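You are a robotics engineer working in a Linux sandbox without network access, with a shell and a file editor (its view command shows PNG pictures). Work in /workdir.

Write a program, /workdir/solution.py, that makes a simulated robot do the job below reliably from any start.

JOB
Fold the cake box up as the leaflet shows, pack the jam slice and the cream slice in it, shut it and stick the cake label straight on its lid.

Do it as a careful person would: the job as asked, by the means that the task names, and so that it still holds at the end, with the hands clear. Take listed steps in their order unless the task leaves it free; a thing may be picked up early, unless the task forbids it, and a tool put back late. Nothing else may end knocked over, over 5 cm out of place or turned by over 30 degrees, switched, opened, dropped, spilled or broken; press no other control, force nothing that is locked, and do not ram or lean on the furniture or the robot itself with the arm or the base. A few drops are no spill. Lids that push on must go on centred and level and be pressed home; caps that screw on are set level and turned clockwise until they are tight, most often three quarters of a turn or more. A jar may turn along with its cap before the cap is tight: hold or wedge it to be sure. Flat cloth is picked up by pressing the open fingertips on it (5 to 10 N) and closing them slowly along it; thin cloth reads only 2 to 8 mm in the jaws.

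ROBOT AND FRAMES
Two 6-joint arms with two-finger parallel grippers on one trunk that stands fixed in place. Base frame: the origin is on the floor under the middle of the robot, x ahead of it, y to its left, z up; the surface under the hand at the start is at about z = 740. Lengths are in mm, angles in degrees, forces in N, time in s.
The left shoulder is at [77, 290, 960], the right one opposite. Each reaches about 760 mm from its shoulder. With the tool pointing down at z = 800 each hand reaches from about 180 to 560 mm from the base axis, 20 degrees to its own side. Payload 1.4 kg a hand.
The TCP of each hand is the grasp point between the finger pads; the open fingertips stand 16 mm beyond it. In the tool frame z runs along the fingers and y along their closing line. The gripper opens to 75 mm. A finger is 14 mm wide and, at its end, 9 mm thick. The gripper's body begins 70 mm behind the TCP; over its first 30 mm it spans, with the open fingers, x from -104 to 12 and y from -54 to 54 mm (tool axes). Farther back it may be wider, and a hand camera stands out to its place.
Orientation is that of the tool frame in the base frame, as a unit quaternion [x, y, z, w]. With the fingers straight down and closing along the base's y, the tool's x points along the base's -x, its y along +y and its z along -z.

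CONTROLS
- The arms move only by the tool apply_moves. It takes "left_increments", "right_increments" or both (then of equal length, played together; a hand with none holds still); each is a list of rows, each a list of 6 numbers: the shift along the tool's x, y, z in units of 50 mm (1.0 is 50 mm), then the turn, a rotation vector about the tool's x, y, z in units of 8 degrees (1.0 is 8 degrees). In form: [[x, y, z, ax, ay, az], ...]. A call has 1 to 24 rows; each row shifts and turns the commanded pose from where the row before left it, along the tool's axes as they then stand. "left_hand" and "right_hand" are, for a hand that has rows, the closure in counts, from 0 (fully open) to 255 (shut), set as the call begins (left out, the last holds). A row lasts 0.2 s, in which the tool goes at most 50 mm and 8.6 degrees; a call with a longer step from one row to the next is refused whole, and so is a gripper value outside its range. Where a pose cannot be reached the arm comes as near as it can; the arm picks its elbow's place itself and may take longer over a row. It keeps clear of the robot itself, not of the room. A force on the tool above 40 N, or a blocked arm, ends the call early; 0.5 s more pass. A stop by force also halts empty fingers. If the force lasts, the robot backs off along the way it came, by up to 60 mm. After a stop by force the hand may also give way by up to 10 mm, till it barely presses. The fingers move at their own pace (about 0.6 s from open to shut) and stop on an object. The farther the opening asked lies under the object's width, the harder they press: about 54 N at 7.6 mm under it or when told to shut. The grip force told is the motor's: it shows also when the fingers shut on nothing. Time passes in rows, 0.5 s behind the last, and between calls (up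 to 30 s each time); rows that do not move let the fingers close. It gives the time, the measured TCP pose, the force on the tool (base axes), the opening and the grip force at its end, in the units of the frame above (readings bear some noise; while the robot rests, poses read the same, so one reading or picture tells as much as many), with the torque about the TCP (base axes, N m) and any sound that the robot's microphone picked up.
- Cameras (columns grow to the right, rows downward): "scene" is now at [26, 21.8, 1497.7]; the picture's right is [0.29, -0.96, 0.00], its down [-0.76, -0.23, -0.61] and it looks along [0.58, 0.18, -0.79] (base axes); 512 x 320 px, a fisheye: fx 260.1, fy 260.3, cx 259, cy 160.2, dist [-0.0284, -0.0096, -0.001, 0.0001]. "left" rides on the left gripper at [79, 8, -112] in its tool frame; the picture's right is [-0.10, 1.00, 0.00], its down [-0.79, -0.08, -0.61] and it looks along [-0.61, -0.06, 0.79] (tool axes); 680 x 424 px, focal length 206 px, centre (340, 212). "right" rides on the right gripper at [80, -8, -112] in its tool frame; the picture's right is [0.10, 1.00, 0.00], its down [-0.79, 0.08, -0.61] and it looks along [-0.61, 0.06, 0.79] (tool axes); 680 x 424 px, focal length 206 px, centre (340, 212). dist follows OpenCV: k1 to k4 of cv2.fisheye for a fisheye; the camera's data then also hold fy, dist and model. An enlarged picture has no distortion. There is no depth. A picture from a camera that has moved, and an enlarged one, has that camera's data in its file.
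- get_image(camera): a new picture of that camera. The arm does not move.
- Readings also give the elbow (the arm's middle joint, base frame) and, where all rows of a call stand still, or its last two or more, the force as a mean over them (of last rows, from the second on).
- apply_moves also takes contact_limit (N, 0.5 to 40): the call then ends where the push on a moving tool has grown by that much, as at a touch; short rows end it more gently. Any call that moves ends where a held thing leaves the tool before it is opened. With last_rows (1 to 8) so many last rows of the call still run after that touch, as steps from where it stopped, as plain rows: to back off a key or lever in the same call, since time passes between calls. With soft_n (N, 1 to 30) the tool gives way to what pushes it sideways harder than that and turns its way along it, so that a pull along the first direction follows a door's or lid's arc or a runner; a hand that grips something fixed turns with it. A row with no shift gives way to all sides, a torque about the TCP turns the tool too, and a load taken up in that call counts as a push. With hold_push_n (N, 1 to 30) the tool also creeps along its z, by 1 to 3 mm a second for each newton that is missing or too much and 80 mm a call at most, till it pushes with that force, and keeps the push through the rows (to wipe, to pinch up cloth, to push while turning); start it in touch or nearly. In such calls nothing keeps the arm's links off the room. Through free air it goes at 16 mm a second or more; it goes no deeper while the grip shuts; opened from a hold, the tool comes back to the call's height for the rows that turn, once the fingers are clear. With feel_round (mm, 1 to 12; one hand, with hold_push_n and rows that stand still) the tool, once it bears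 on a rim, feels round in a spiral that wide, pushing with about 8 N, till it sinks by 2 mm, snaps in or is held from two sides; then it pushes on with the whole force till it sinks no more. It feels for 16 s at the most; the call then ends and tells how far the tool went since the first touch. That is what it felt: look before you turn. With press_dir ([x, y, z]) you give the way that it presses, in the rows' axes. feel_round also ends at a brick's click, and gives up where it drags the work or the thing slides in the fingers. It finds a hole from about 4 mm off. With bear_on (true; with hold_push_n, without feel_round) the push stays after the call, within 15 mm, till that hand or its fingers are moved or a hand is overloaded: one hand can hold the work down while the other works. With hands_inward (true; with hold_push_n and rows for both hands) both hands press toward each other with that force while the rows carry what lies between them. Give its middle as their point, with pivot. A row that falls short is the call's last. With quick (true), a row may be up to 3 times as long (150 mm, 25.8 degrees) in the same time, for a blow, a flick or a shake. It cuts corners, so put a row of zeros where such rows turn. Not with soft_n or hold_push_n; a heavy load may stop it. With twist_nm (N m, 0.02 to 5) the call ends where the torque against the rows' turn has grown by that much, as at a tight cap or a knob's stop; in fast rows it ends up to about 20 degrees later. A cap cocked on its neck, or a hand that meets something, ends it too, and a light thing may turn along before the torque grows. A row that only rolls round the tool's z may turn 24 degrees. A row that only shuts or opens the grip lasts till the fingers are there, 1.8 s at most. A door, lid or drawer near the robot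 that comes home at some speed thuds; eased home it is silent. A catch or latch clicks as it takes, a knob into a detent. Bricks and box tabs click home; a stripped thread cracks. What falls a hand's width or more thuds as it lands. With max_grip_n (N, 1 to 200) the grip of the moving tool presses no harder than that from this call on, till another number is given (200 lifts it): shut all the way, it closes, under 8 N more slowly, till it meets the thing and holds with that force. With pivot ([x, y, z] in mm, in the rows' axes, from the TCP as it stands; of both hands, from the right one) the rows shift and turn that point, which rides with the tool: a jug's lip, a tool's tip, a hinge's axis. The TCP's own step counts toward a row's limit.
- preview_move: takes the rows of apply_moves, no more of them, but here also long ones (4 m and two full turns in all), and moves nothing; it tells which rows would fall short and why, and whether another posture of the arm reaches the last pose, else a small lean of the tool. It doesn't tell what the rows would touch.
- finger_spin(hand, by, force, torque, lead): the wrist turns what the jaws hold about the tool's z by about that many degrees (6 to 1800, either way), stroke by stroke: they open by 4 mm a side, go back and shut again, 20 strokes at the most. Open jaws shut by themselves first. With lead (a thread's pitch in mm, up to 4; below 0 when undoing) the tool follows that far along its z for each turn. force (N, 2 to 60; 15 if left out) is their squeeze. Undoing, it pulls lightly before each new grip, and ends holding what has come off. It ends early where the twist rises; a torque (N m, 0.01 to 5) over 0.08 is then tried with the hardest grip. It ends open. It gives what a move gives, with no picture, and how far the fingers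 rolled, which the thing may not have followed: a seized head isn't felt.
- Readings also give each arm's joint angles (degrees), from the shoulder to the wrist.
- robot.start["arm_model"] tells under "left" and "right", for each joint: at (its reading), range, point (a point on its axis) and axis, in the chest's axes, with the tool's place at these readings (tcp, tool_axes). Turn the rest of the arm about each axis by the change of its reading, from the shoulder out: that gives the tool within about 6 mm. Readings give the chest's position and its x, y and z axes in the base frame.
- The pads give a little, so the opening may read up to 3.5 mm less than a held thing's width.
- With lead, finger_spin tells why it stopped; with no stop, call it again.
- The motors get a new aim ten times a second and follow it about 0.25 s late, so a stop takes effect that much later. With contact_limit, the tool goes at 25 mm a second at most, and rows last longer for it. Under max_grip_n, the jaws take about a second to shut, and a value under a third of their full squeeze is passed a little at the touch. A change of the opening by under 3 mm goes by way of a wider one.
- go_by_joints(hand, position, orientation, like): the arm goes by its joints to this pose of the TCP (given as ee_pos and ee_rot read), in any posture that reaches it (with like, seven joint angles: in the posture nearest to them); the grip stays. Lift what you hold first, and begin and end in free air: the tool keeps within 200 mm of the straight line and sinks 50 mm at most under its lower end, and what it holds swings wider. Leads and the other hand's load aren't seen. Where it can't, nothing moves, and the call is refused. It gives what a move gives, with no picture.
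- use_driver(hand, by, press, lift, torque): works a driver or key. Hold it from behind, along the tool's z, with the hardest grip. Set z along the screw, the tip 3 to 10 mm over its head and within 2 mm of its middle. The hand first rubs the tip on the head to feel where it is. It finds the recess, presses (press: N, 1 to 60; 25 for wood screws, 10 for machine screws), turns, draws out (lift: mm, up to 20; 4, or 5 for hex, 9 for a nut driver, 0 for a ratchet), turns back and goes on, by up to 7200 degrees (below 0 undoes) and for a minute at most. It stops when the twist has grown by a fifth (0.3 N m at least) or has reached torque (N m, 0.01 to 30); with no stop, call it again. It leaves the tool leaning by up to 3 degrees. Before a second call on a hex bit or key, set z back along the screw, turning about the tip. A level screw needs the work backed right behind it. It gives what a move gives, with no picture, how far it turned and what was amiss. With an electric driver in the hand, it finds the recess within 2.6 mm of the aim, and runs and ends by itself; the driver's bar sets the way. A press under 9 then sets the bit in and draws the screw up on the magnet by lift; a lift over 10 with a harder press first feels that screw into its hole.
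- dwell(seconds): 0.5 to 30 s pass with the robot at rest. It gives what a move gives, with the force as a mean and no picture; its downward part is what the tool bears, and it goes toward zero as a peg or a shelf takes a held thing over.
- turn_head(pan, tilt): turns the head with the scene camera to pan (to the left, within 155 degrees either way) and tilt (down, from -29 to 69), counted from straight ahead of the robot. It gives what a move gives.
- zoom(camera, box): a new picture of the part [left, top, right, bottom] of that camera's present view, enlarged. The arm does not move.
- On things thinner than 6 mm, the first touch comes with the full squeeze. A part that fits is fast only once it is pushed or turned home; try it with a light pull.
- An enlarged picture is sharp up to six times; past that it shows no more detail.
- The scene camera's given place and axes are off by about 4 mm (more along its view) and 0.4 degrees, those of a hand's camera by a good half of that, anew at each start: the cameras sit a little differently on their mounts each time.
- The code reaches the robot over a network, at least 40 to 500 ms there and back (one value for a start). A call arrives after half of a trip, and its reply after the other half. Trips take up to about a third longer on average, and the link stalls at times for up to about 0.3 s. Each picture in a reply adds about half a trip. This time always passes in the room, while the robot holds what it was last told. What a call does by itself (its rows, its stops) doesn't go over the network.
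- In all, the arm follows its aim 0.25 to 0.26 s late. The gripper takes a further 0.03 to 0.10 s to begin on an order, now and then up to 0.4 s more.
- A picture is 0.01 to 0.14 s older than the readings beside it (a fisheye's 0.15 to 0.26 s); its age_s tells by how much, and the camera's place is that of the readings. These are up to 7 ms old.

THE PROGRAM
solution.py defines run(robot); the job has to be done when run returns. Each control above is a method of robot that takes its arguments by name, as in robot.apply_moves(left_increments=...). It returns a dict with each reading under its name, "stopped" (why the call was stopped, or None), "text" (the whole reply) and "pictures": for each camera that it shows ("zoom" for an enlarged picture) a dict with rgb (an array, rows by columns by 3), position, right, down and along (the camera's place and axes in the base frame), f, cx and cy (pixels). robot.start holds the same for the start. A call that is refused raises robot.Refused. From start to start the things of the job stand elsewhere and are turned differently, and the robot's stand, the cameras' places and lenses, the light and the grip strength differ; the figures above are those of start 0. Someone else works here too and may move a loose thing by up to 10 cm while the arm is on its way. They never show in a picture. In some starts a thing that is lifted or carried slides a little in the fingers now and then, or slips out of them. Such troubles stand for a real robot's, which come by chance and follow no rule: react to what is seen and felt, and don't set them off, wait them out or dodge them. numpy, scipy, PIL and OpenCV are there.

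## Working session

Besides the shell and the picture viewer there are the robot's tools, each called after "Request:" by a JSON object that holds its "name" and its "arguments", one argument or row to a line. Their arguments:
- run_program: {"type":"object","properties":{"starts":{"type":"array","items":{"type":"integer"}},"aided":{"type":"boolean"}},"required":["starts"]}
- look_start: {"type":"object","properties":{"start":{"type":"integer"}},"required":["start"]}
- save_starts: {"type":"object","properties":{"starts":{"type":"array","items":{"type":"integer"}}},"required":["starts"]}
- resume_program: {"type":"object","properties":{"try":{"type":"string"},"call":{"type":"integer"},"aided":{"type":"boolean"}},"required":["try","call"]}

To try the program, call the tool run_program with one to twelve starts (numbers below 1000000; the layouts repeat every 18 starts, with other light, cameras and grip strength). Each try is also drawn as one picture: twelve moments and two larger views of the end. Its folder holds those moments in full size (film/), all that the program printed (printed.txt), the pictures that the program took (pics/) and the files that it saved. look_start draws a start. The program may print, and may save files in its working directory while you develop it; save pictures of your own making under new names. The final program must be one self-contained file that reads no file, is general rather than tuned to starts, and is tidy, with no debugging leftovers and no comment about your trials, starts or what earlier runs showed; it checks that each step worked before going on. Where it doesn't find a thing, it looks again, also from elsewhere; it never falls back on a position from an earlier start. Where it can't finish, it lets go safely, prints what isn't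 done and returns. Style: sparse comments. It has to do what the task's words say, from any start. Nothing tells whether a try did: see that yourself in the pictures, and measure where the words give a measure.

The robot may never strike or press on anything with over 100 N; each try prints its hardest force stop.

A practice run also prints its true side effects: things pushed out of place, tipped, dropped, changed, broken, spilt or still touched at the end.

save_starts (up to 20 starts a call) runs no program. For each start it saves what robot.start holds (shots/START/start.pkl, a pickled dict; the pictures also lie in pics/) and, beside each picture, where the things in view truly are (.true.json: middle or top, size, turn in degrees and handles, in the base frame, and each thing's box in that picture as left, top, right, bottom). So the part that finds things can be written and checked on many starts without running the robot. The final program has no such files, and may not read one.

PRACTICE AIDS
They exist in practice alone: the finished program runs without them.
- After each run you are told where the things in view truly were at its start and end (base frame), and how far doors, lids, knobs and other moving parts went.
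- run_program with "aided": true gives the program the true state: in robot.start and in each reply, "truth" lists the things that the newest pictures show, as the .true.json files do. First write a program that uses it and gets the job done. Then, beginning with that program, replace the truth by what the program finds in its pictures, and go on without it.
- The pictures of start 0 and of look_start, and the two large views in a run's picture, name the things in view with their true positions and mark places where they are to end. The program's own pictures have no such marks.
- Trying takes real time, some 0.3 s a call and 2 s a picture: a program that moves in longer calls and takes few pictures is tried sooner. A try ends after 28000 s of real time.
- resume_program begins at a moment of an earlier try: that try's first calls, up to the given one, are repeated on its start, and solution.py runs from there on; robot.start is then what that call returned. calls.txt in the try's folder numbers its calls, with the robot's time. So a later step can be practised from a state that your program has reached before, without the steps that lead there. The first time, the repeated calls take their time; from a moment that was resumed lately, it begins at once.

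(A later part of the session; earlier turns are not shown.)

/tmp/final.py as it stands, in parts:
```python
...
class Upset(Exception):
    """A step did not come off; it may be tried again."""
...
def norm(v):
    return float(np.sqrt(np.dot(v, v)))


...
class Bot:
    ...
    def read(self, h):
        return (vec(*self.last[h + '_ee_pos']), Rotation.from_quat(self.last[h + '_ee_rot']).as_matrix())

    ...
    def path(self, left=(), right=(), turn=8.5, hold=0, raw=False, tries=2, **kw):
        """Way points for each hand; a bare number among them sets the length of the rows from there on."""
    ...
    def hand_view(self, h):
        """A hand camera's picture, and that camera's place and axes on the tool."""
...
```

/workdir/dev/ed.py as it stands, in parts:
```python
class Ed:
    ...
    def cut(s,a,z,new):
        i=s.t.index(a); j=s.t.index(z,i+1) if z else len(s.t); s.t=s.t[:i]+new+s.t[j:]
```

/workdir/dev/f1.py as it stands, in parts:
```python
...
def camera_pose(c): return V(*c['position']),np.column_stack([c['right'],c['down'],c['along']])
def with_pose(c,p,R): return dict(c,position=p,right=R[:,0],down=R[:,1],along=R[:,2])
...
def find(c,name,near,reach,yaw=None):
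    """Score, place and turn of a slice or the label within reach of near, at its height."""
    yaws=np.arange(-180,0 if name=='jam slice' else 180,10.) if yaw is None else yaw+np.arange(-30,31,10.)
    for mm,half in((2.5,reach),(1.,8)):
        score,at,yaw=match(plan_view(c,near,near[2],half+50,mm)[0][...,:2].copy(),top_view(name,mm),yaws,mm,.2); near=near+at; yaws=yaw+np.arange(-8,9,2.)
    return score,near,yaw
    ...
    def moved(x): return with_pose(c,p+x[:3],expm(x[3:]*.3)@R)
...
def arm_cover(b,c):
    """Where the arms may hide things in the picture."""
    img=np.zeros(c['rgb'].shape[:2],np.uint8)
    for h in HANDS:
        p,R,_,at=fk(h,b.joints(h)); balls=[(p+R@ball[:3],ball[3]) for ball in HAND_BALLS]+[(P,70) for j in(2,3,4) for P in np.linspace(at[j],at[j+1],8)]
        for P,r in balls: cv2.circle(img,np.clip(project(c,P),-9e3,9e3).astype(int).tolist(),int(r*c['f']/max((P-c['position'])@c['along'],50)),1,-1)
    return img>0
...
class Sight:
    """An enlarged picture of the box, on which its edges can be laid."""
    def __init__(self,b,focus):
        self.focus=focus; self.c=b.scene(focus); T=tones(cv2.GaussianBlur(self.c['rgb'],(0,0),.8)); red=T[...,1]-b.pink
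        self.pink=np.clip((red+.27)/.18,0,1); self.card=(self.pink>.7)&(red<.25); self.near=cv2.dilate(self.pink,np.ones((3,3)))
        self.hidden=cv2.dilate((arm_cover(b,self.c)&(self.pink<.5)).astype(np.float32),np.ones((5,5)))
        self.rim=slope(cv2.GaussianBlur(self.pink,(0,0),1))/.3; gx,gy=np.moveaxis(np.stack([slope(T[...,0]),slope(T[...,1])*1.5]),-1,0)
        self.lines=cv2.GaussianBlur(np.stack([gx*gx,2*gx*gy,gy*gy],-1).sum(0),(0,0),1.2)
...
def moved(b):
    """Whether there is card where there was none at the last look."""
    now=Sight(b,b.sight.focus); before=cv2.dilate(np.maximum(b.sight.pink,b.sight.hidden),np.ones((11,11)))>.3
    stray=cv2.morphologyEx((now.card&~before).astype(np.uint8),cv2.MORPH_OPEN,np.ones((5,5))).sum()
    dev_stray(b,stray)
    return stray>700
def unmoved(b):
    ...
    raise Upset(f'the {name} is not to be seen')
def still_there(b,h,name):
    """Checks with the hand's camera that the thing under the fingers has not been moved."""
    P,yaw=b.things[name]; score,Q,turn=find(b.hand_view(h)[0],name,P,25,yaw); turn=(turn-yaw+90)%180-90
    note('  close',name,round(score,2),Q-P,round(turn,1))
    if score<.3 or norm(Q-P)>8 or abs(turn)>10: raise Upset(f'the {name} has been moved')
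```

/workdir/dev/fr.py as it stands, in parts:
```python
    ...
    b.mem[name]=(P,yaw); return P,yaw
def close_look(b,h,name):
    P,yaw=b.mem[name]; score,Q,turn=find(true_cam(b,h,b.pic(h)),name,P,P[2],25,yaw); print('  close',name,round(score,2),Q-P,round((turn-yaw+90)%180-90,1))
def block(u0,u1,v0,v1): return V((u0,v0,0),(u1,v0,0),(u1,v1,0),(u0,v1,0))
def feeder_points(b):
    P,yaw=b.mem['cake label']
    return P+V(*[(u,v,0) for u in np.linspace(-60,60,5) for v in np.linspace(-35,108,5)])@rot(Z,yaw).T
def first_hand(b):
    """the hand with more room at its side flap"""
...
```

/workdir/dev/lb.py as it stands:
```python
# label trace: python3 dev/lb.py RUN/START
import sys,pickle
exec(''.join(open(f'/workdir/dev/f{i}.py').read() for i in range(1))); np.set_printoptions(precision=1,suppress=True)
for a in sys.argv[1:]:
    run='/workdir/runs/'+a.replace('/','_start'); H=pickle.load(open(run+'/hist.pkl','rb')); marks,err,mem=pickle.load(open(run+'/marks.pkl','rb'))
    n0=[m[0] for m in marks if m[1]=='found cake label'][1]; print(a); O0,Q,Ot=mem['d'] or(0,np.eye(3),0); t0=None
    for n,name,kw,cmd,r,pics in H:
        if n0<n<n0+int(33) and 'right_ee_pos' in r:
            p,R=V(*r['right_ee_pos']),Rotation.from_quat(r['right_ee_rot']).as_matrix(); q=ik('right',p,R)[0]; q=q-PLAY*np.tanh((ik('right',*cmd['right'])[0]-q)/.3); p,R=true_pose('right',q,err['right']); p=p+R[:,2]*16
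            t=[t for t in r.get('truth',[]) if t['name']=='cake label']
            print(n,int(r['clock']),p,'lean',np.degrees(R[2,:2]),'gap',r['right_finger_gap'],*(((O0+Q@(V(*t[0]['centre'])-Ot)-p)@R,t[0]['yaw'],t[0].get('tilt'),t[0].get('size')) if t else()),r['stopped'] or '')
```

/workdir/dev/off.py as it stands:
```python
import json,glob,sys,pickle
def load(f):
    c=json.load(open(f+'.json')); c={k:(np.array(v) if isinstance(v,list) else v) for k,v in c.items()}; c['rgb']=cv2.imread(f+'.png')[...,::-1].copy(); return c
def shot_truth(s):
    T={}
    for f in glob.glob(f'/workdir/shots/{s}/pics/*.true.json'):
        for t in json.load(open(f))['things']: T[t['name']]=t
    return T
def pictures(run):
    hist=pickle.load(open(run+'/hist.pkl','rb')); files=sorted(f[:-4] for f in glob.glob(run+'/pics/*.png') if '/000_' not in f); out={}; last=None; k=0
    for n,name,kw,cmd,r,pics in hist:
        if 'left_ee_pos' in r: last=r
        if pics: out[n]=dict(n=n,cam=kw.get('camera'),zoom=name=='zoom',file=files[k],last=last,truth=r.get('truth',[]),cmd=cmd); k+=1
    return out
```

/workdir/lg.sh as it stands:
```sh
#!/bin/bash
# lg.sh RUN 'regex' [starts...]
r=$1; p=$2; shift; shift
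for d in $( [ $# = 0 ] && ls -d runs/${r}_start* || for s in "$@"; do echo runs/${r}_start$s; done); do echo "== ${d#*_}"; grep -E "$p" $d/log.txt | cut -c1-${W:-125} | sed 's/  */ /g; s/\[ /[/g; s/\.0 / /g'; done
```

```bash
cd /workdir; W=150 ./lg.sh 084 'STRAY|UPSET' | tr '\n' ' ' | sed 's/== /\n/g; s/STRAY //g'; cat dev/tr.py | head -30
```

```text
start1 right 204 right 229 right 128 right 225 right 169 left 204 left 94 left 233 left 241 left 285 28 0 54 0 78 0 89 0 110 0 128 0 145 717 145 UPSET slide_box the box has been moved 153 707 153 UPSET slide_box the box has been moved 161 733 161 UPSET slide_box the box has been moved 
start10 right 218 right 151 right 177 right 179 right 214 left 247 left 223 left 212 left 213 left 254 28 0 66 0 89 25 100 0 122 0 139 139 156 641 169 0 183 0 197 25 219 0 229 25 239 0 308 364 376 0 397 0 412 0 482 UPSET shut_lid hinge l stands at 70 degrees 485 0 570 0 
start11 right 236 right 221 right 200 right 228 right 230 left 239 left 181 left 182 left 229 left 225 28 0 66 0 89 0 99 0 110 0 130 30 148 25 164 1048 164 UPSET slide_box the box has been moved 172 930 172 UPSET slide_box the box has been moved 180 995 180 UPSET slide_box the box has been moved 
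start3 right 258 right 225 right 207 right 212 right 234 left 221 left 163 left 217 left 195 left 260 28 0 51 UPSET make_room the cream slice has been moved 76 0 97 0 108 38 130 120 148 141 165 1110 165 UPSET slide_box the box has been moved 173 1071 173 UPSET slide_box the box has been moved 181 1143 181 UPSET slide_box the box has been moved 
start5 right 232 right 180 right 203 right 215 right 243 left 226 left 192 left 204 left 212 left 224 28 0 54 0 75 252 86 0 109 0 127 0 143 237 154 0 168 0 181 0 203 0 213 0 223 0 291 335 360 0 381 0 396 0 483 0 
start6 right 252 right 236 right 159 right 217 right 212 left 204 left 119 left 204 left 211 left 266 28 0 66 0 91 0 102 0 124 0 142 0 159 729 159 UPSET slide_box the box has been moved 167 703 167 UPSET slide_box the box has been moved 175 691 186 276 200 25 214 0 236 0 246 185 256 0 324 0 386 UPSET pack the jam slice has been moved 402 0 423 0 438 0 532 0 551 UPSET stick_label the label is not on the lid 564 UPSET stick_label the cake label is not to be seen 578 UPSET stick_label the cake label is not to be seen 
start7 right 235 right 174 right 192 right 168 right 194 left 237 left 74 left 168 left 195 left 229 28 0 66 0 88 0 98 0 109 0 130 0 148 0 165 703 165 UPSET slide_box the box has been moved 173 713 173 UPSET slide_box the box has been moved 181 725 181 UPSET slide_box the box has been moved 
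start8 right 256 right 182 right 190 right 205 right 235 left 241 left 207 left 233 left 201 left 274 28 0 66 0 86 0 97 61 118 139 136 76 153 939 153 UPSET slide_box the box has been moved 161 1077 161 UPSET slide_box the box has been moved 169 1012 169 UPSET slide_box the box has been moved import sys,pickle,numpy as np
run,lo,hi=sys.argv[1].split(':'); H=pickle.load(open('/workdir/runs/'+run.replace('/','_start')+'/hist.pkl','rb')); names=sys.argv[2:]
for n,name,kw,cmd,r,pics in H:
    if int(lo)<=n<=int(hi):
        T={''.join(w[0] for w in t['name'].replace('cake box ','').split()):t for t in r.get('truth',[])}; c=T.get('cb',{})
        print(n,name[:5],''.join(k[0] for k in kw if 'incr' in k),c.get('centre'),c.get('yaw'),c.get('tilt'),*[f"{k}={T[k]['now']:.0f}" for k in names if k in T],r.get('left_finger_gap'),r.get('right_finger_gap'))
```

```bash
cd /workdir; cat > dev/mv.py <<'EOF'
import sys,pickle
exec(''.join(open(f'/workdir/dev/f{i}.py').read() for i in range(2))); exec(open('/workdir/dev/off.py').read())
def note(*a,**k): pass
def dev_stray(b,n): print(int(n),end=' ')
class Off(Bot):
    def __init__(s,P,mem,err): s.P=P; s.pink=mem['pink']; s.eye=mem['eye']; s.error=err
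    def use(s,n): s.n=n; s.last=s.P[n]['last']; s.cmd=s.P[n]['cmd']
    def scene(s,*a):
        c=load(s.P[s.n]['file']); p,R=camera_pose(c); return with_pose(c,p+s.eye[0],s.eye[1]@R)
if __name__=='__main__':
  for run in sorted(glob.glob(f'/workdir/runs/{sys.argv[1]}_start*')):
    P=pictures(run); marks,err,mem=pickle.load(open(run+'/marks.pkl','rb')); b=Off(P,mem,err); print('\n',run[-8:],end=': '); prev=None
    for m in marks:
        if len(m)>5: prev=m[0]
        elif m[1]=='stray' and prev:
            b.use(prev); b.sight=Sight(b,None); b.use(m[0]); print(f'{m[0]}:',end=''); moved(b)
EOF
python3 - <<'EOF'
import sys; sys.path.insert(0,'/workdir/dev'); from ed import Ed
with Ed('f1.py') as e:
    e.sub("self.hidden=cv2.dilate((arm_cover(b,self.c)&(self.pink<.5))","self.arms=arm_cover(b,self.c); self.hidden=cv2.dilate((self.arms&(self.pink<.5))")
    e.sub("(now.card&~before)","(now.card&~now.arms&~before)")
EOF
OMP_NUM_THREADS=1 python3 dev/mv.py 084
```

```text
 4_start1: 54:0 78:0 89:0 110:0 128:0 145:0 153:0 161:0 
 _start10: 66:0 89:25 100:0 122:0 139:0 156:0 169:0 183:0 197:0 219:0 229:0 239:0 308:148 376:0 397:0 412:0 485:13514 570:0 
 _start11: 66:0 89:0 99:0 110:0 130:0 148:0 164:0 172:0 180:0 
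 4_start3: 76:0 97:0 108:0 130:0 148:0 165:0 173:0 181:0 
 4_start5: 54:0 75:0 86:0 109:0 127:0 143:0 154:0 168:0 181:0 203:0 213:0 223:0 291:114 360:0 381:0 396:0 483:0 
 4_start6: 66:0 91:0 102:0 124:0 142:0 159:0 167:0 175:0 186:0 200:0 214:0 236:0 246:0 256:0 324:0 402:0 423:0 438:0 532:0 
 4_start7: 66:0 88:0 98:0 109:0 130:0 148:0 165:0 173:0 181:0 
 4_start8: 66:0 86:0 97:0 118:0 136:0 153:0 161:0 169:0 
```

```bash
cd /workdir; sed -i 's/return stray>700/return stray>450/' dev/f1.py; python3 dev/lb.py 084/5 084/6 | cut -c1-170; grep -h "close\|FOUND" runs/084_start*/log.txt | cut -c1-100
```

```text
084/5
470 744 [ 329.  -338.2  843.4] lean [ 0.1 -0. ] gap 62.0 [-22.8   1.1  28.3] -98.0 0 [48.0, 70.0, 0.0] 
471 745 [ 328.5 -336.5  838.7] lean [ 0.4 -0.1] gap 62.0 [-23.8  -0.5  23.5] -98.0 0 [48.0, 70.0, 0.0] 
472 746 [ 327.6 -337.3  837.6] lean [ 0.4 -0.1] gap 62.0 [-24.4   0.4  22.4] -98.0 0 [48.0, 70.0, 0.0] 
474 748 [ 326.7 -339.1  810.1] lean [ 0.3 -0.3] gap 62.0 [-24.9   2.5  -5. ] -98.0 0 [48.0, 70.0, 0.0] 
475 748 [ 327.1 -336.8  807.8] lean [ 0.5 -0.3] gap 62.0 [-24.8  -0.1  -7.5] -98.0 0 [48.0, 70.0, 0.0] 
476 749 [ 330.7 -336.6  808. ] lean [ 0.1 -0.1] gap 62.0 [-21.3  -0.8  -7. ] -98.0 0 [48.0, 70.0, 0.0] 
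477 750 [ 331.5 -336.7  807.8] lean [-0.1 -0.2] gap 49.1 [-20.6  -0.8  -7.1] -98.0 0 [48.0, 70.0, 0.0] 
478 752 [ 328.9 -338.1  805.4] lean [ 0.  -0.6] gap 43.0 [-22.3  -2.3 -19.6] -98.0 6 [48.0, 70.0, 0.0] 
479 754 [ 327.9 -339.1  805.1] lean [ 0.3 -0.4] gap 38.4 [-23.2  -2.1 -25. ] -98.0 5 [48.0, 70.0, 0.0] 
480 755 [ 326.3 -336.7  852.4] lean [ 0.8 -0.4] gap 38.4 [-23.9  -4.5 -24.9] -98.0 6 [48.0, 70.0, 0.0] 
482 759 [339.2 -36.3 819.9] lean [ 0.2 -0.4] gap 38.4 [-22.9   2.7 -26.2] -84.0 5 [48.0, 70.0, 0.0] 
484 760 [336.3 -32.8 819.1] lean [0.1 0.1] gap 38.4 [-23.7   1.2 -26. ] -84.0 5 [48.0, 70.0, 0.0] 
485 761 [335.2 -33.3 818.6] lean [ 0.2 -0.2] gap 38.4 [-23.9   1.6 -25.5] -84.0 5 [48.0, 70.0, 0.0] 
486 763 [335.5 -34.5 792.1] lean [ 0.4 -0.2] gap 38.4 [-23.6   2.8 -27.1] -84.0 5 [48.0, 70.0, 0.0] 
487 764 [335.2 -35.4 791.4] lean [ 0.7 -0.6] gap 48.2 [-23.6   0.6 -20.9] -84.0 8 [48.0, 70.0, 0.0] 
488 765 [335.3 -35.8 791.4] lean [ 0.4 -0.6] gap 58.0 [-23.7   1.2  -0.7] -83.0 4 [48.0, 70.0, 0.0] 
489 766 [336.4 -35.2 818.5] lean [ 0.6 -0.7] gap 58.0 [-22.9   1.1  26.3] -83.0 4 [48.0, 70.0, 0.0] 
490 768 [359.8 -32.2 804.6] lean [ 0.3 -0.1] gap 12.1 [ 0.8 -0.  12.6] -83.0 4 [48.0, 70.0, 0.0] 
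491 770 [358.  -31.1 791.9] lean [ 0.4 -0.5] gap 12.2 [-0.7 -1.2 -0.1] -84.0 3 [48.0, 70.0, 0.0] 
492 771 [357.8 -33.6 798.5] lean [ 1.  -0.8] gap 12.1 [-1.3  1.3  6.5] -84.0 3 [48.0, 70.0, 0.0] 
493 772 [335.2 -35.8 801.7] lean [ 1.  -0.8] gap 12.1 [-24.1   1.3   9.2] -84.0 3 [48.0, 70.0, 0.0] 
494 774 [336.2 -36.3 791.3] lean [ 0.6 -0.7] gap 12.1 [-22.9   1.9  -0.9] -84.0 3 [48.0, 70.0, 0.0] 
495 775 [335.8 -38.5 800.4] lean [ 1.  -0.9] gap 12.1 [-23.7   4.2   7.9] -84.0 3 [48.0, 70.0, 0.0] 
496 776 [384.8 -28.  805.5] lean [-0.2 -0. ] gap 12.1 [26.2 -1.7 13.4] -84.0 3 [48.0, 70.0, 0.0] 
497 778 [383.  -29.5 792.9] lean [ 0.4 -0.4] gap 12.2 [24.2 -0.4  1. ] -84.0 3 [48.0, 70.0, 0.0] 
498 779 [382.9 -29.9 801.4] lean [ 0.8 -0.4] gap 12.1 [24.  -0.1  9.7] -84.0 3 [48.0, 70.0, 0.0] 
499 780 [382.8 -31.8 858.5] lean [ 1.  -0.6] gap 12.1 [22.7  2.4 66.9] -84.0 3 [48.0, 70.0, 0.0] 
500 782 [ 300.7 -282.3  906. ] lean [ 0.3 -0.8] gap 12.1 [-60.  251.3 110.2] -84.0 3 [48.0, 70.0, 0.0] 
084/6
519 829 [ 452.1 -508.8  847.4] lean [-0.2 -0.6] gap 61.8 [-27.3   3.3  32.4] -75.0 0 [48.0, 70.0, 0.0] 
520 830 [ 454.3 -504.5  836.6] lean [0.5 0.2] gap 61.8 [-24.4  -1.3  21.4] -75.0 0 [48.0, 70.0, 0.0] 
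521 831 [ 458.4 -506.9  840.3] lean [-0.1 -0.3] gap 61.8 [-20.8   2.2  25.3] -75.0 0 [48.0, 70.0, 0.0] 
523 833 [ 455.2 -506.7  816.1] lean [ 0.  -0.7] gap 61.8 [-23.9   1.2   1. ] -75.0 0 [48.0, 70.0, 0.0] 
524 834 [ 453.9 -505.9  807.1] lean [0.5 0. ] gap 61.8 [-24.9   0.1  -8.1] -75.0 0 [48.0, 70.0, 0.0] 
525 835 [ 455.2 -506.2  808.1] lean [0.  0.1] gap 61.8 [-23.8   0.9  -6.9] -75.0 0 [48.0, 70.0, 0.0] 
526 836 [ 455.6 -505.8  807.9] lean [ 0.2 -0. ] gap 49.0 [-23.3   0.5  -7.2] -75.0 0 [48.0, 70.0, 0.0] 
527 838 [ 454.3 -507.1  807. ] lean [ 0.3 -0.5] gap 40.7 [-27.2   2.7 -19.2] -76.0 10 [48.0, 70.0, 0.0] 
528 840 [ 453.3 -506.7  808.4] lean [ 0.4 -0.4] gap 36.2 [-27.4   3.3 -17.8] -75.0 13 [48.0, 70.0, 0.0] 
529 842 [ 453.1 -507.2  854.3] lean [ 0.6 -0.3] gap 36.4 [-27.1   1.9 -19.9] -73.0 21 [48.0, 70.0, 0.0] 
531 847 [366.4 -51.4 820.5] lean [ 0.  -0.5] gap 38.2 [-31.2   2.3 -23.5] -79.0 20 [48.0, 70.0, 0.0] 
533 848 [366.5 -50.5 819.6] lean [-0.  -0.3] gap 38.2 [-31.    1.6 -22.4] -80.0 20 [48.0, 70.0, 0.0] 
534 849 [367.9 -50.  819. ] lean [-0.  -0.1] gap 38.2 [-30.7   2.3 -23. ] -80.0 20 [48.0, 70.0, 0.0] 
535 851 [367.6 -51.2 793.2] lean [-0.1 -0.2] gap 38.2 [-30.2   3.5 -22.7] -80.0 20 [48.0, 70.0, 0.0] 
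536 852 [366.4 -50.8 792. ] lean [ 0.3 -0.6] gap 48.0 [-30.6  -1.2 -22.2] -80.0 0 [48.0, 70.0, 0.0] 
537 854 [366.6 -52.5 792. ] lean [ 0.4 -0.7] gap 58.1 [-30.8  -5.5 -19.2] -80.0 7 [48.0, 70.0, 0.0] 
538 855 [365.4 -50.9 817.7] lean [ 0.7 -0.7] gap 58.1 [-31.9  -6.4 -19.6] -80.0 6 [48.0, 70.0, 0.0] 
539 857 [389.3 -46.3 804.5] lean [ 0.1 -0.6] gap 14.4 [-22.1  -5.8 -32.5] -133.0 88 [48.0, 70.0, 0.0] 
540 859 [389.4 -46.1 792.2] lean [-0.1 -0.6] gap 14.3 [-23.1  -6.2 -32.7] -134.0 88 [48.0, 70.0, 0.0] 
541 860 [386.8 -47.1 798. ] lean [ 0.8 -0.8] gap 14.4 [-23.3  -6.4 -31.2] -139.0 88 [48.0, 70.0, 0.0] 
542 861 [366.1 -52.4 801.5] lean [ 0.6 -0.8] gap 13.9 [-22.9  -6.8 -31.6] -142.0 88 [48.0, 70.0, 0.0] 
543 863 [366.7 -52.5 791.4] lean [ 0.2 -0.8] gap 13.8 [-22.5  -6.6 -31.6] -137.0 88 [48.0, 70.0, 0.0] 
544 864 [365.1 -53.5 798.4] lean [ 0.9 -1. ] gap 13.8 [-22.9  -5.7 -30.9] -143.0 88 [48.0, 70.0, 0.0] 
545 865 [414.9 -44.5 806.9] lean [-0.2 -0.4] gap 11.6 [-21.6  -6.5 -31. ] -135.0 88 [48.0, 70.0, 0.0] 
546 866 [414.3 -44.6 806. ] lean [-0.2 -0.4] gap 13.4 [-22.3  -6.5 -31.9] -102.0 84 [48.0, 70.0, 0.0] stopped in row 1 (right hand): the held thing left the tool; the com
547 869 [416.1 -43.3 794. ] lean [-0.3 -0.3] gap 11.1 [-21.4  -6.8 -29.9] -89.0 88 [48.0, 70.0, 0.0] 
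548 871 [414.2 -44.  803.4] lean [-0.  -0.1] gap 10.2 [-22.   -8.1 -29.5] -87.0 88 [48.0, 70.0, 0.0] 
549 872 [414.9 -45.9 861.9] lean [ 0.2 -0.2] gap 10.3 [-21.7  -4.1 -30.2] -83.0 51 [48.0, 70.0, 0.0] 
550 874 [ 302.1 -284.9  907.7] lean [-0.3 -0.1] gap 11.7 [-22.5  -3.6 -31.2] -91.0 46 [48.0, 70.0, 0.0] 
30 FOUND cake label 0.82 [ 496.  -486.8  815. ] -67 [-3.3 -0.5] 0.2
32 FOUND jam slice 0.83 [411.6 243.  767. ] -70 [ 2.7 -0.1] -0.5
34 FOUND cream slice 0.81 [524.  288.2 767. ] -121 [ 3.3 -0.6] -1.2
35 FOUND jam slice 0.83 [411.7 243.  767. ] -70 [ 2.8 -0.1] -0.6
  close jam slice 0.73 [0.2 2.7 0. ] 0.2
47 FOUND jam slice 0.82 [400.  327.6 767. ] -180 [ 3.6 -0.4] -0.6
48 FOUND cream slice 0.81 [524.  288.2 767. ] -121 [ 3.3 -0.6] -1.0
30 FOUND cake label 0.82 [ 334.  -306.2  815. ] -120 [ 0.8 -0.1] 0.3
32 FOUND jam slice 0.82 [443.5 285.5 767. ] -170 [-1.9 -0.7] -0.2
34 FOUND cream slice 0.8 [577.9 170.6 767. ] -42 [-0.7  0.4] 0.9
35 FOUND jam slice 0.82 [443.5 285.5 767. ] -170 [-1.9 -0.6] -0.1
  close jam slice 0.81 [0.3 1.  0. ] -0.8
47 FOUND jam slice 0.73 [400.9 383.4 767. ] -180 [-3.2 -2. ] 0.6
48 FOUND cream slice 0.8 [577.9 170.6 767. ] -42 [-0.7  0.4] 0.9
  close cream slice 0.63 [ 1.9 -1.   0. ] -0.8
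60 FOUND cream slice 0.81 [494.8 333.  767. ] 1 [-1.9 -0.7] 0.9
366 FOUND jam slice 0.8 [401.3 383.6 767. ] -180 [-2.8 -1.8] 0.6
  close jam slice 0.7 [2.6 1.8 0. ] -0.3
385 FOUND jam slice 0.86 [368.1   2.8 768.5] -177 [-0.3  0.2] -0.0
387 FOUND cream slice 0.81 [494.8 333.2 767. ] 0 [-1.9 -0.5] 0.3
  close cream slice 0.67 [0.7 0.9 0. ] -0.4
406 FOUND cream slice 0.79 [364.6  67.  768.5] 3 [-1.3 -0.7] 0.4
557 FOUND cake label 0.82 [ 334.  -306.2  815. ] -120 [ 0.8 -0.1] 0.3
  close cake label 0.74 [ 1.8 -1.6  0. ] 0.3
30 FOUND cake label 0.84 [ 453.8 -401.   815. ] -86 [0.3 1.2] 0.0
32 FOUND jam slice 0.82 [464.  188.8 767. ] -115 [-1.8 -1. ] -0.1
34 FOUND cream slice 0.83 [287.9 112.3 767. ] 99 [ 0.2 -0.6] 0.1
35 FOUND cream slice 0.83 [287.6 111.9 767. ] 99 [-0.1 -0.9] -0.0
  close cream slice 0.62 [0.  0.4 0. ] -0.3
47 FOUND cream slice 0.82 [401.  352.6 767. ] -179 [ 0.2 -1.2] 1.0
48 FOUND jam slice 0.82 [464.  188.8 767. ] -115 [-1.8 -1. ] -0.2
  close jam slice 0.43 [1.3 1.4 0. ] 0.2
60 FOUND jam slice 0.82 [504.7 323.4 767. ] -180 [-1.1 -1.3] -0.0
30 FOUND cake label 0.83 [ 469.9 -370.5  815. ] -108 [-0.1  0.1] -0.1
32 FOUND jam slice 0.82 [355.1 198.4 767. ] -63 [-0.8 -1. ] 0.4
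34 FOUND cream slice 0.81 [621.6 227.7 767. ] -139 [-1.2 -0.7] -0.4
35 FOUND jam slice 0.82 [355.1 198.4 767. ] -63 [-0.8 -0.9] 0.3
  close jam slice 0.74 [0.7 2.  0. ] -0.1
47 FOUND jam slice 0.81 [399.5 327.  767. ] -180 [-1.4 -1.4] 0.2
48 FOUND cream slice 0.81 [621.7 227.7 767. ] -139 [-1.2 -0.7] -0.4
  close cream slice 0.47 [ 57.9 -14.9   0. ] 5.1
58 FOUND cream slice 0.81 [674.7 211.6 767. ] -135 [-1.1 -0.8] 0.2
  close cream slice 0.57 [5.6 0.9 0. ] 0.4
70 FOUND cream slice 0.82 [500.3 360.6 767. ] -179 [-0.5 -1.8] 0.5
30 FOUND cake label 0.82 [ 353.2 -340.4  815. ] -98 [ 1.5 -0.1] 0.4
32 FOUND jam slice 0.84 [236.5 157.7 767. ] -88 [-2.1 -1.4] 0.7
34 FOUND cream slice 0.78 [373.5 385.1 767. ] 70 [-2.9 -0.6] 1.0
35 FOUND jam slice 0.83 [236.5 157.8 767. ] -88 [-2.  -1.4] 0.6
  close jam slice 0.57 [0.6 2.3 0. ] 1.6
47 FOUND jam slice 0.81 [462.1 331.1 767. ] -180 [-3.1 -1.2] -0.3
48 FOUND cream slice 0.78 [373.5 385.2 767. ] 70 [-2.9 -0.4] 0.9
350 FOUND jam slice 0.82 [462. 331. 767.] -180 [-3.2 -1.3] -0.3
  close jam slice 0.77 [3.7 0.7 0. ] -0.4
369 FOUND jam slice 0.85 [386.6 -33.2 768.5] -173 [-0.2  0.2] -0.3
371 FOUND cream slice 0.72 [373.5 385.2 767. ] 70 [-2.9 -0.5] 1.0
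  close cream slice 0.66 [2.9 1.1 0. ] -0.6
390 FOUND cream slice 0.79 [376.6  29.3 768.5] 8 [-0.5 -0.4] 0.0
469 FOUND cake label 0.83 [ 353.4 -340.2  815. ] -98 [1.7 0.1] 0.4
  close cake label 0.79 [-0.7  2.3  0. ] -0.1
30 FOUND cake label 0.82 [ 479.1 -499.5  815. ] -76 [1. 0.] -0.3
32 FOUND jam slice 0.78 [643.7  74.1 767. ] -157 [-1.1  0.7] 1.0
34 FOUND cream slice 0.84 [426.6 263.5 767. ] 128 [-1.5 -1.3] 0.2
35 FOUND cream slice 0.84 [426.6 263.5 767. ] 128 [-1.5 -1.3] 0.2
  close cream slice 0.74 [-0.4 -0.3  0. ] -0.2
47 FOUND cream slice 0.82 [401.4 330.3 767. ] -181 [-2.1 -1.7] -0.5
48 FOUND jam slice 0.79 [643.7  74.  767. ] -157 [-1.1  0.6] 1.0
  close jam slice 0.36 [ 5.8 -0.1  0. ] -0.3
60 FOUND jam slice 0.82 [501.9 310.2 767. ] -180 [-2.5 -1.1] -0.2
383 FOUND jam slice 0.82 [501.8 310.1 767. ] -179 [-2.6 -1.2] -0.0
  close jam slice 0.62 [19.8 52.1  0. ] -1.9
393 FOUND jam slice 0.81 [518.8 362.  767. ] -180 [-2.9 -1.2] 0.6
  close jam slice 0.72 [1.9 1.2 0. ] -0.4
411 FOUND jam slice 0.86 [437.3 -51.  768.5] -172 [-0.7  0.2] 0.6
413 FOUND cream slice 0.82 [401.4 330.3 767. ] -181 [-2.1 -1.7] -0.5
  close cream slice 0.69 [1.  0.3 0. ] 1.3
432 FOUND cream slice 0.79 [426.3  10.7 768.5] -172 [-1.1 -0.1] -0.1
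518 FOUND cake label 0.82 [ 479.1 -499.6  815. ] -76 [ 1.  -0.1] -0.2
  close cake label 0.8 [5.8 1.2 0. ] 0.6
554 FOUND cake label 0.18 [ 443.  -604.5  815. ] 114 [ 199.5 -178.5] 15.8
556 FOUND cake label 0.27 [ 310.8 -556.   815. ] -182 [  67.2 -130. ] 78.1
560 FOUND cake label 0.17 [ 571.  -409.2  815. ] 93 [323.5  14.8] -6.8
564 FOUND cake label 0.14 [ 611.8 -248.4  815. ] -88 [366.2 177.6] -7.3
568 FOUND cake label 0.27 [ 391.4 -434.9  815. ] -76 [142.9 -10.9] 5.4
570 FOUND cake label 0.28 [ 311.7 -551.6  815. ] -180 [  63.1 -127.6] 81.7
574 FOUND cake label 0.17 [ 571.  -410.4  815. ] 91 [323.5  16.6] -8.4
578 FOUND cake label 0.17 [ 629.  -213.1  815. ] -86 [382.5 213.9] -6.0
30 FOUND cake label 0.79 [ 322.1 -426.   815. ] -68 [-0.4 -0.1] -0.2
32 FOUND jam slice 0.83 [387.3 146.8 767. ] -86 [-2.1 -0.1] 0.0
34 FOUND cream slice 0.82 [287.2 150.9 767. ] -1 [-1.2 -0.3] -0.1
35 FOUND cream slice 0.82 [287.1 150.9 767. ] -1 [-1.2 -0.3] 0.0
  close cream slice 0.73 [-0.7  0.4  0. ] 0.2
47 FOUND cream slice 0.81 [399.5 357.4 767. ] 1 [-2.5 -1.5] 0.8
48 FOUND jam slice 0.83 [387.3 146.8 767. ] -86 [-2.  -0.1] 0.0
  close jam slice 0.68 [1.3 2.2 0. ] 0.2
60 FOUND jam slice 0.82 [488.3 298.1 767. ] -180 [-2.5 -1.5] 0.1
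30 FOUND cake label 0.81 [ 471.8 -385.3  815. ] -67 [ 1.3 -0.5] 0.6
32 FOUND jam slice 0.81 [417.  225.7 767. ] -35 [-1.9 -1.6] 0.5
34 FOUND cream slice 0.82 [318.4 159.8 767. ] 157 [-0.3 -0.6] -0.4
35 FOUND cream slice 0.82 [318.4 159.8 767. ] 157 [-0.3 -0.6] -0.5
  close cream slice 0.7 [-0.1 -0.1  0. ] -0.6
47 FOUND cream slice 0.81 [401.3 324.7 767. ] -179 [-1.8 -1.6] 0.4
48 FOUND jam slice 0.81 [417.  225.7 767. ] -35 [-1.9 -1.6] 0.5
  close jam slice 0.72 [1.2 2.  0. ] -0.2
60 FOUND jam slice 0.8 [492.4 372.3 767. ] -179 [-2.8 -1.7] -0.1
```

```bash
cd /workdir; python3 - <<'EOF'
import sys; sys.path.insert(0,'/workdir/dev'); from ed import Ed
with Ed('f1.py') as e:
    e.cut('def still_there(b,h,name):',"raise Upset(f'the {name} has been moved')",'''def close_look(b,h,name):
    """Where the hand's camera sees the thing under the fingers, unless it has been moved."""
    P,yaw=b.things[name]; score,Q,turn=find(b.hand_view(h)[0],name,P,25,yaw); turn=(turn-yaw+90)%180-90
    note('  close',name,round(score,2),Q-P,round(turn,1))
    if score<.3 or norm(Q-P)>10 or abs(turn)>10: raise Upset(f'the {name} has been moved')
    return Q
#XX''')
print(open('/workdir/dev/f1.py').read()[-700:]); print(open('/workdir/dev/ed.py').read())
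EOF
```

```text
ame,near,reach)
        if reach>90: score,P,yaw=max(find(b.scene(P,50),name,P,20),found,key=lambda f:f[0]-.2*(f is found))
        dev_found(b,name,score,P,yaw)
        if score>.6: b.things[name]=(P,yaw); return P,yaw
    raise Upset(f'the {name} is not to be seen')
def close_look(b,h,name):
    """Where the hand's camera sees the thing under the fingers, unless it has been moved."""
    P,yaw=b.things[name]; score,Q,turn=find(b.hand_view(h)[0],name,P,25,yaw); turn=(turn-yaw+90)%180-90
    note('  close',name,round(score,2),Q-P,round(turn,1))
    if score<.3 or norm(Q-P)>10 or abs(turn)>10: raise Upset(f'the {name} has been moved')
    return Q
#XXraise Upset(f'the {name} has been moved')

class Ed:
    def __init__(s,f): s.f='/workdir/dev/'+f; s.t=open(s.f).read()
    def __enter__(s): return s
    def __exit__(s,*e):
        if not e[0]: open(s.f,'w').write(s.t)
    def sub(s,a,b):
        assert s.t.count(a)==1,(a,s.t.count(a)); s.t=s.t.replace(a,b)
    def cut(s,a,z,new):
        i=s.t.index(a); j=s.t.index(z,i+1) if z else len(s.t); s.t=s.t[:i]+new+s.t[j:]
```

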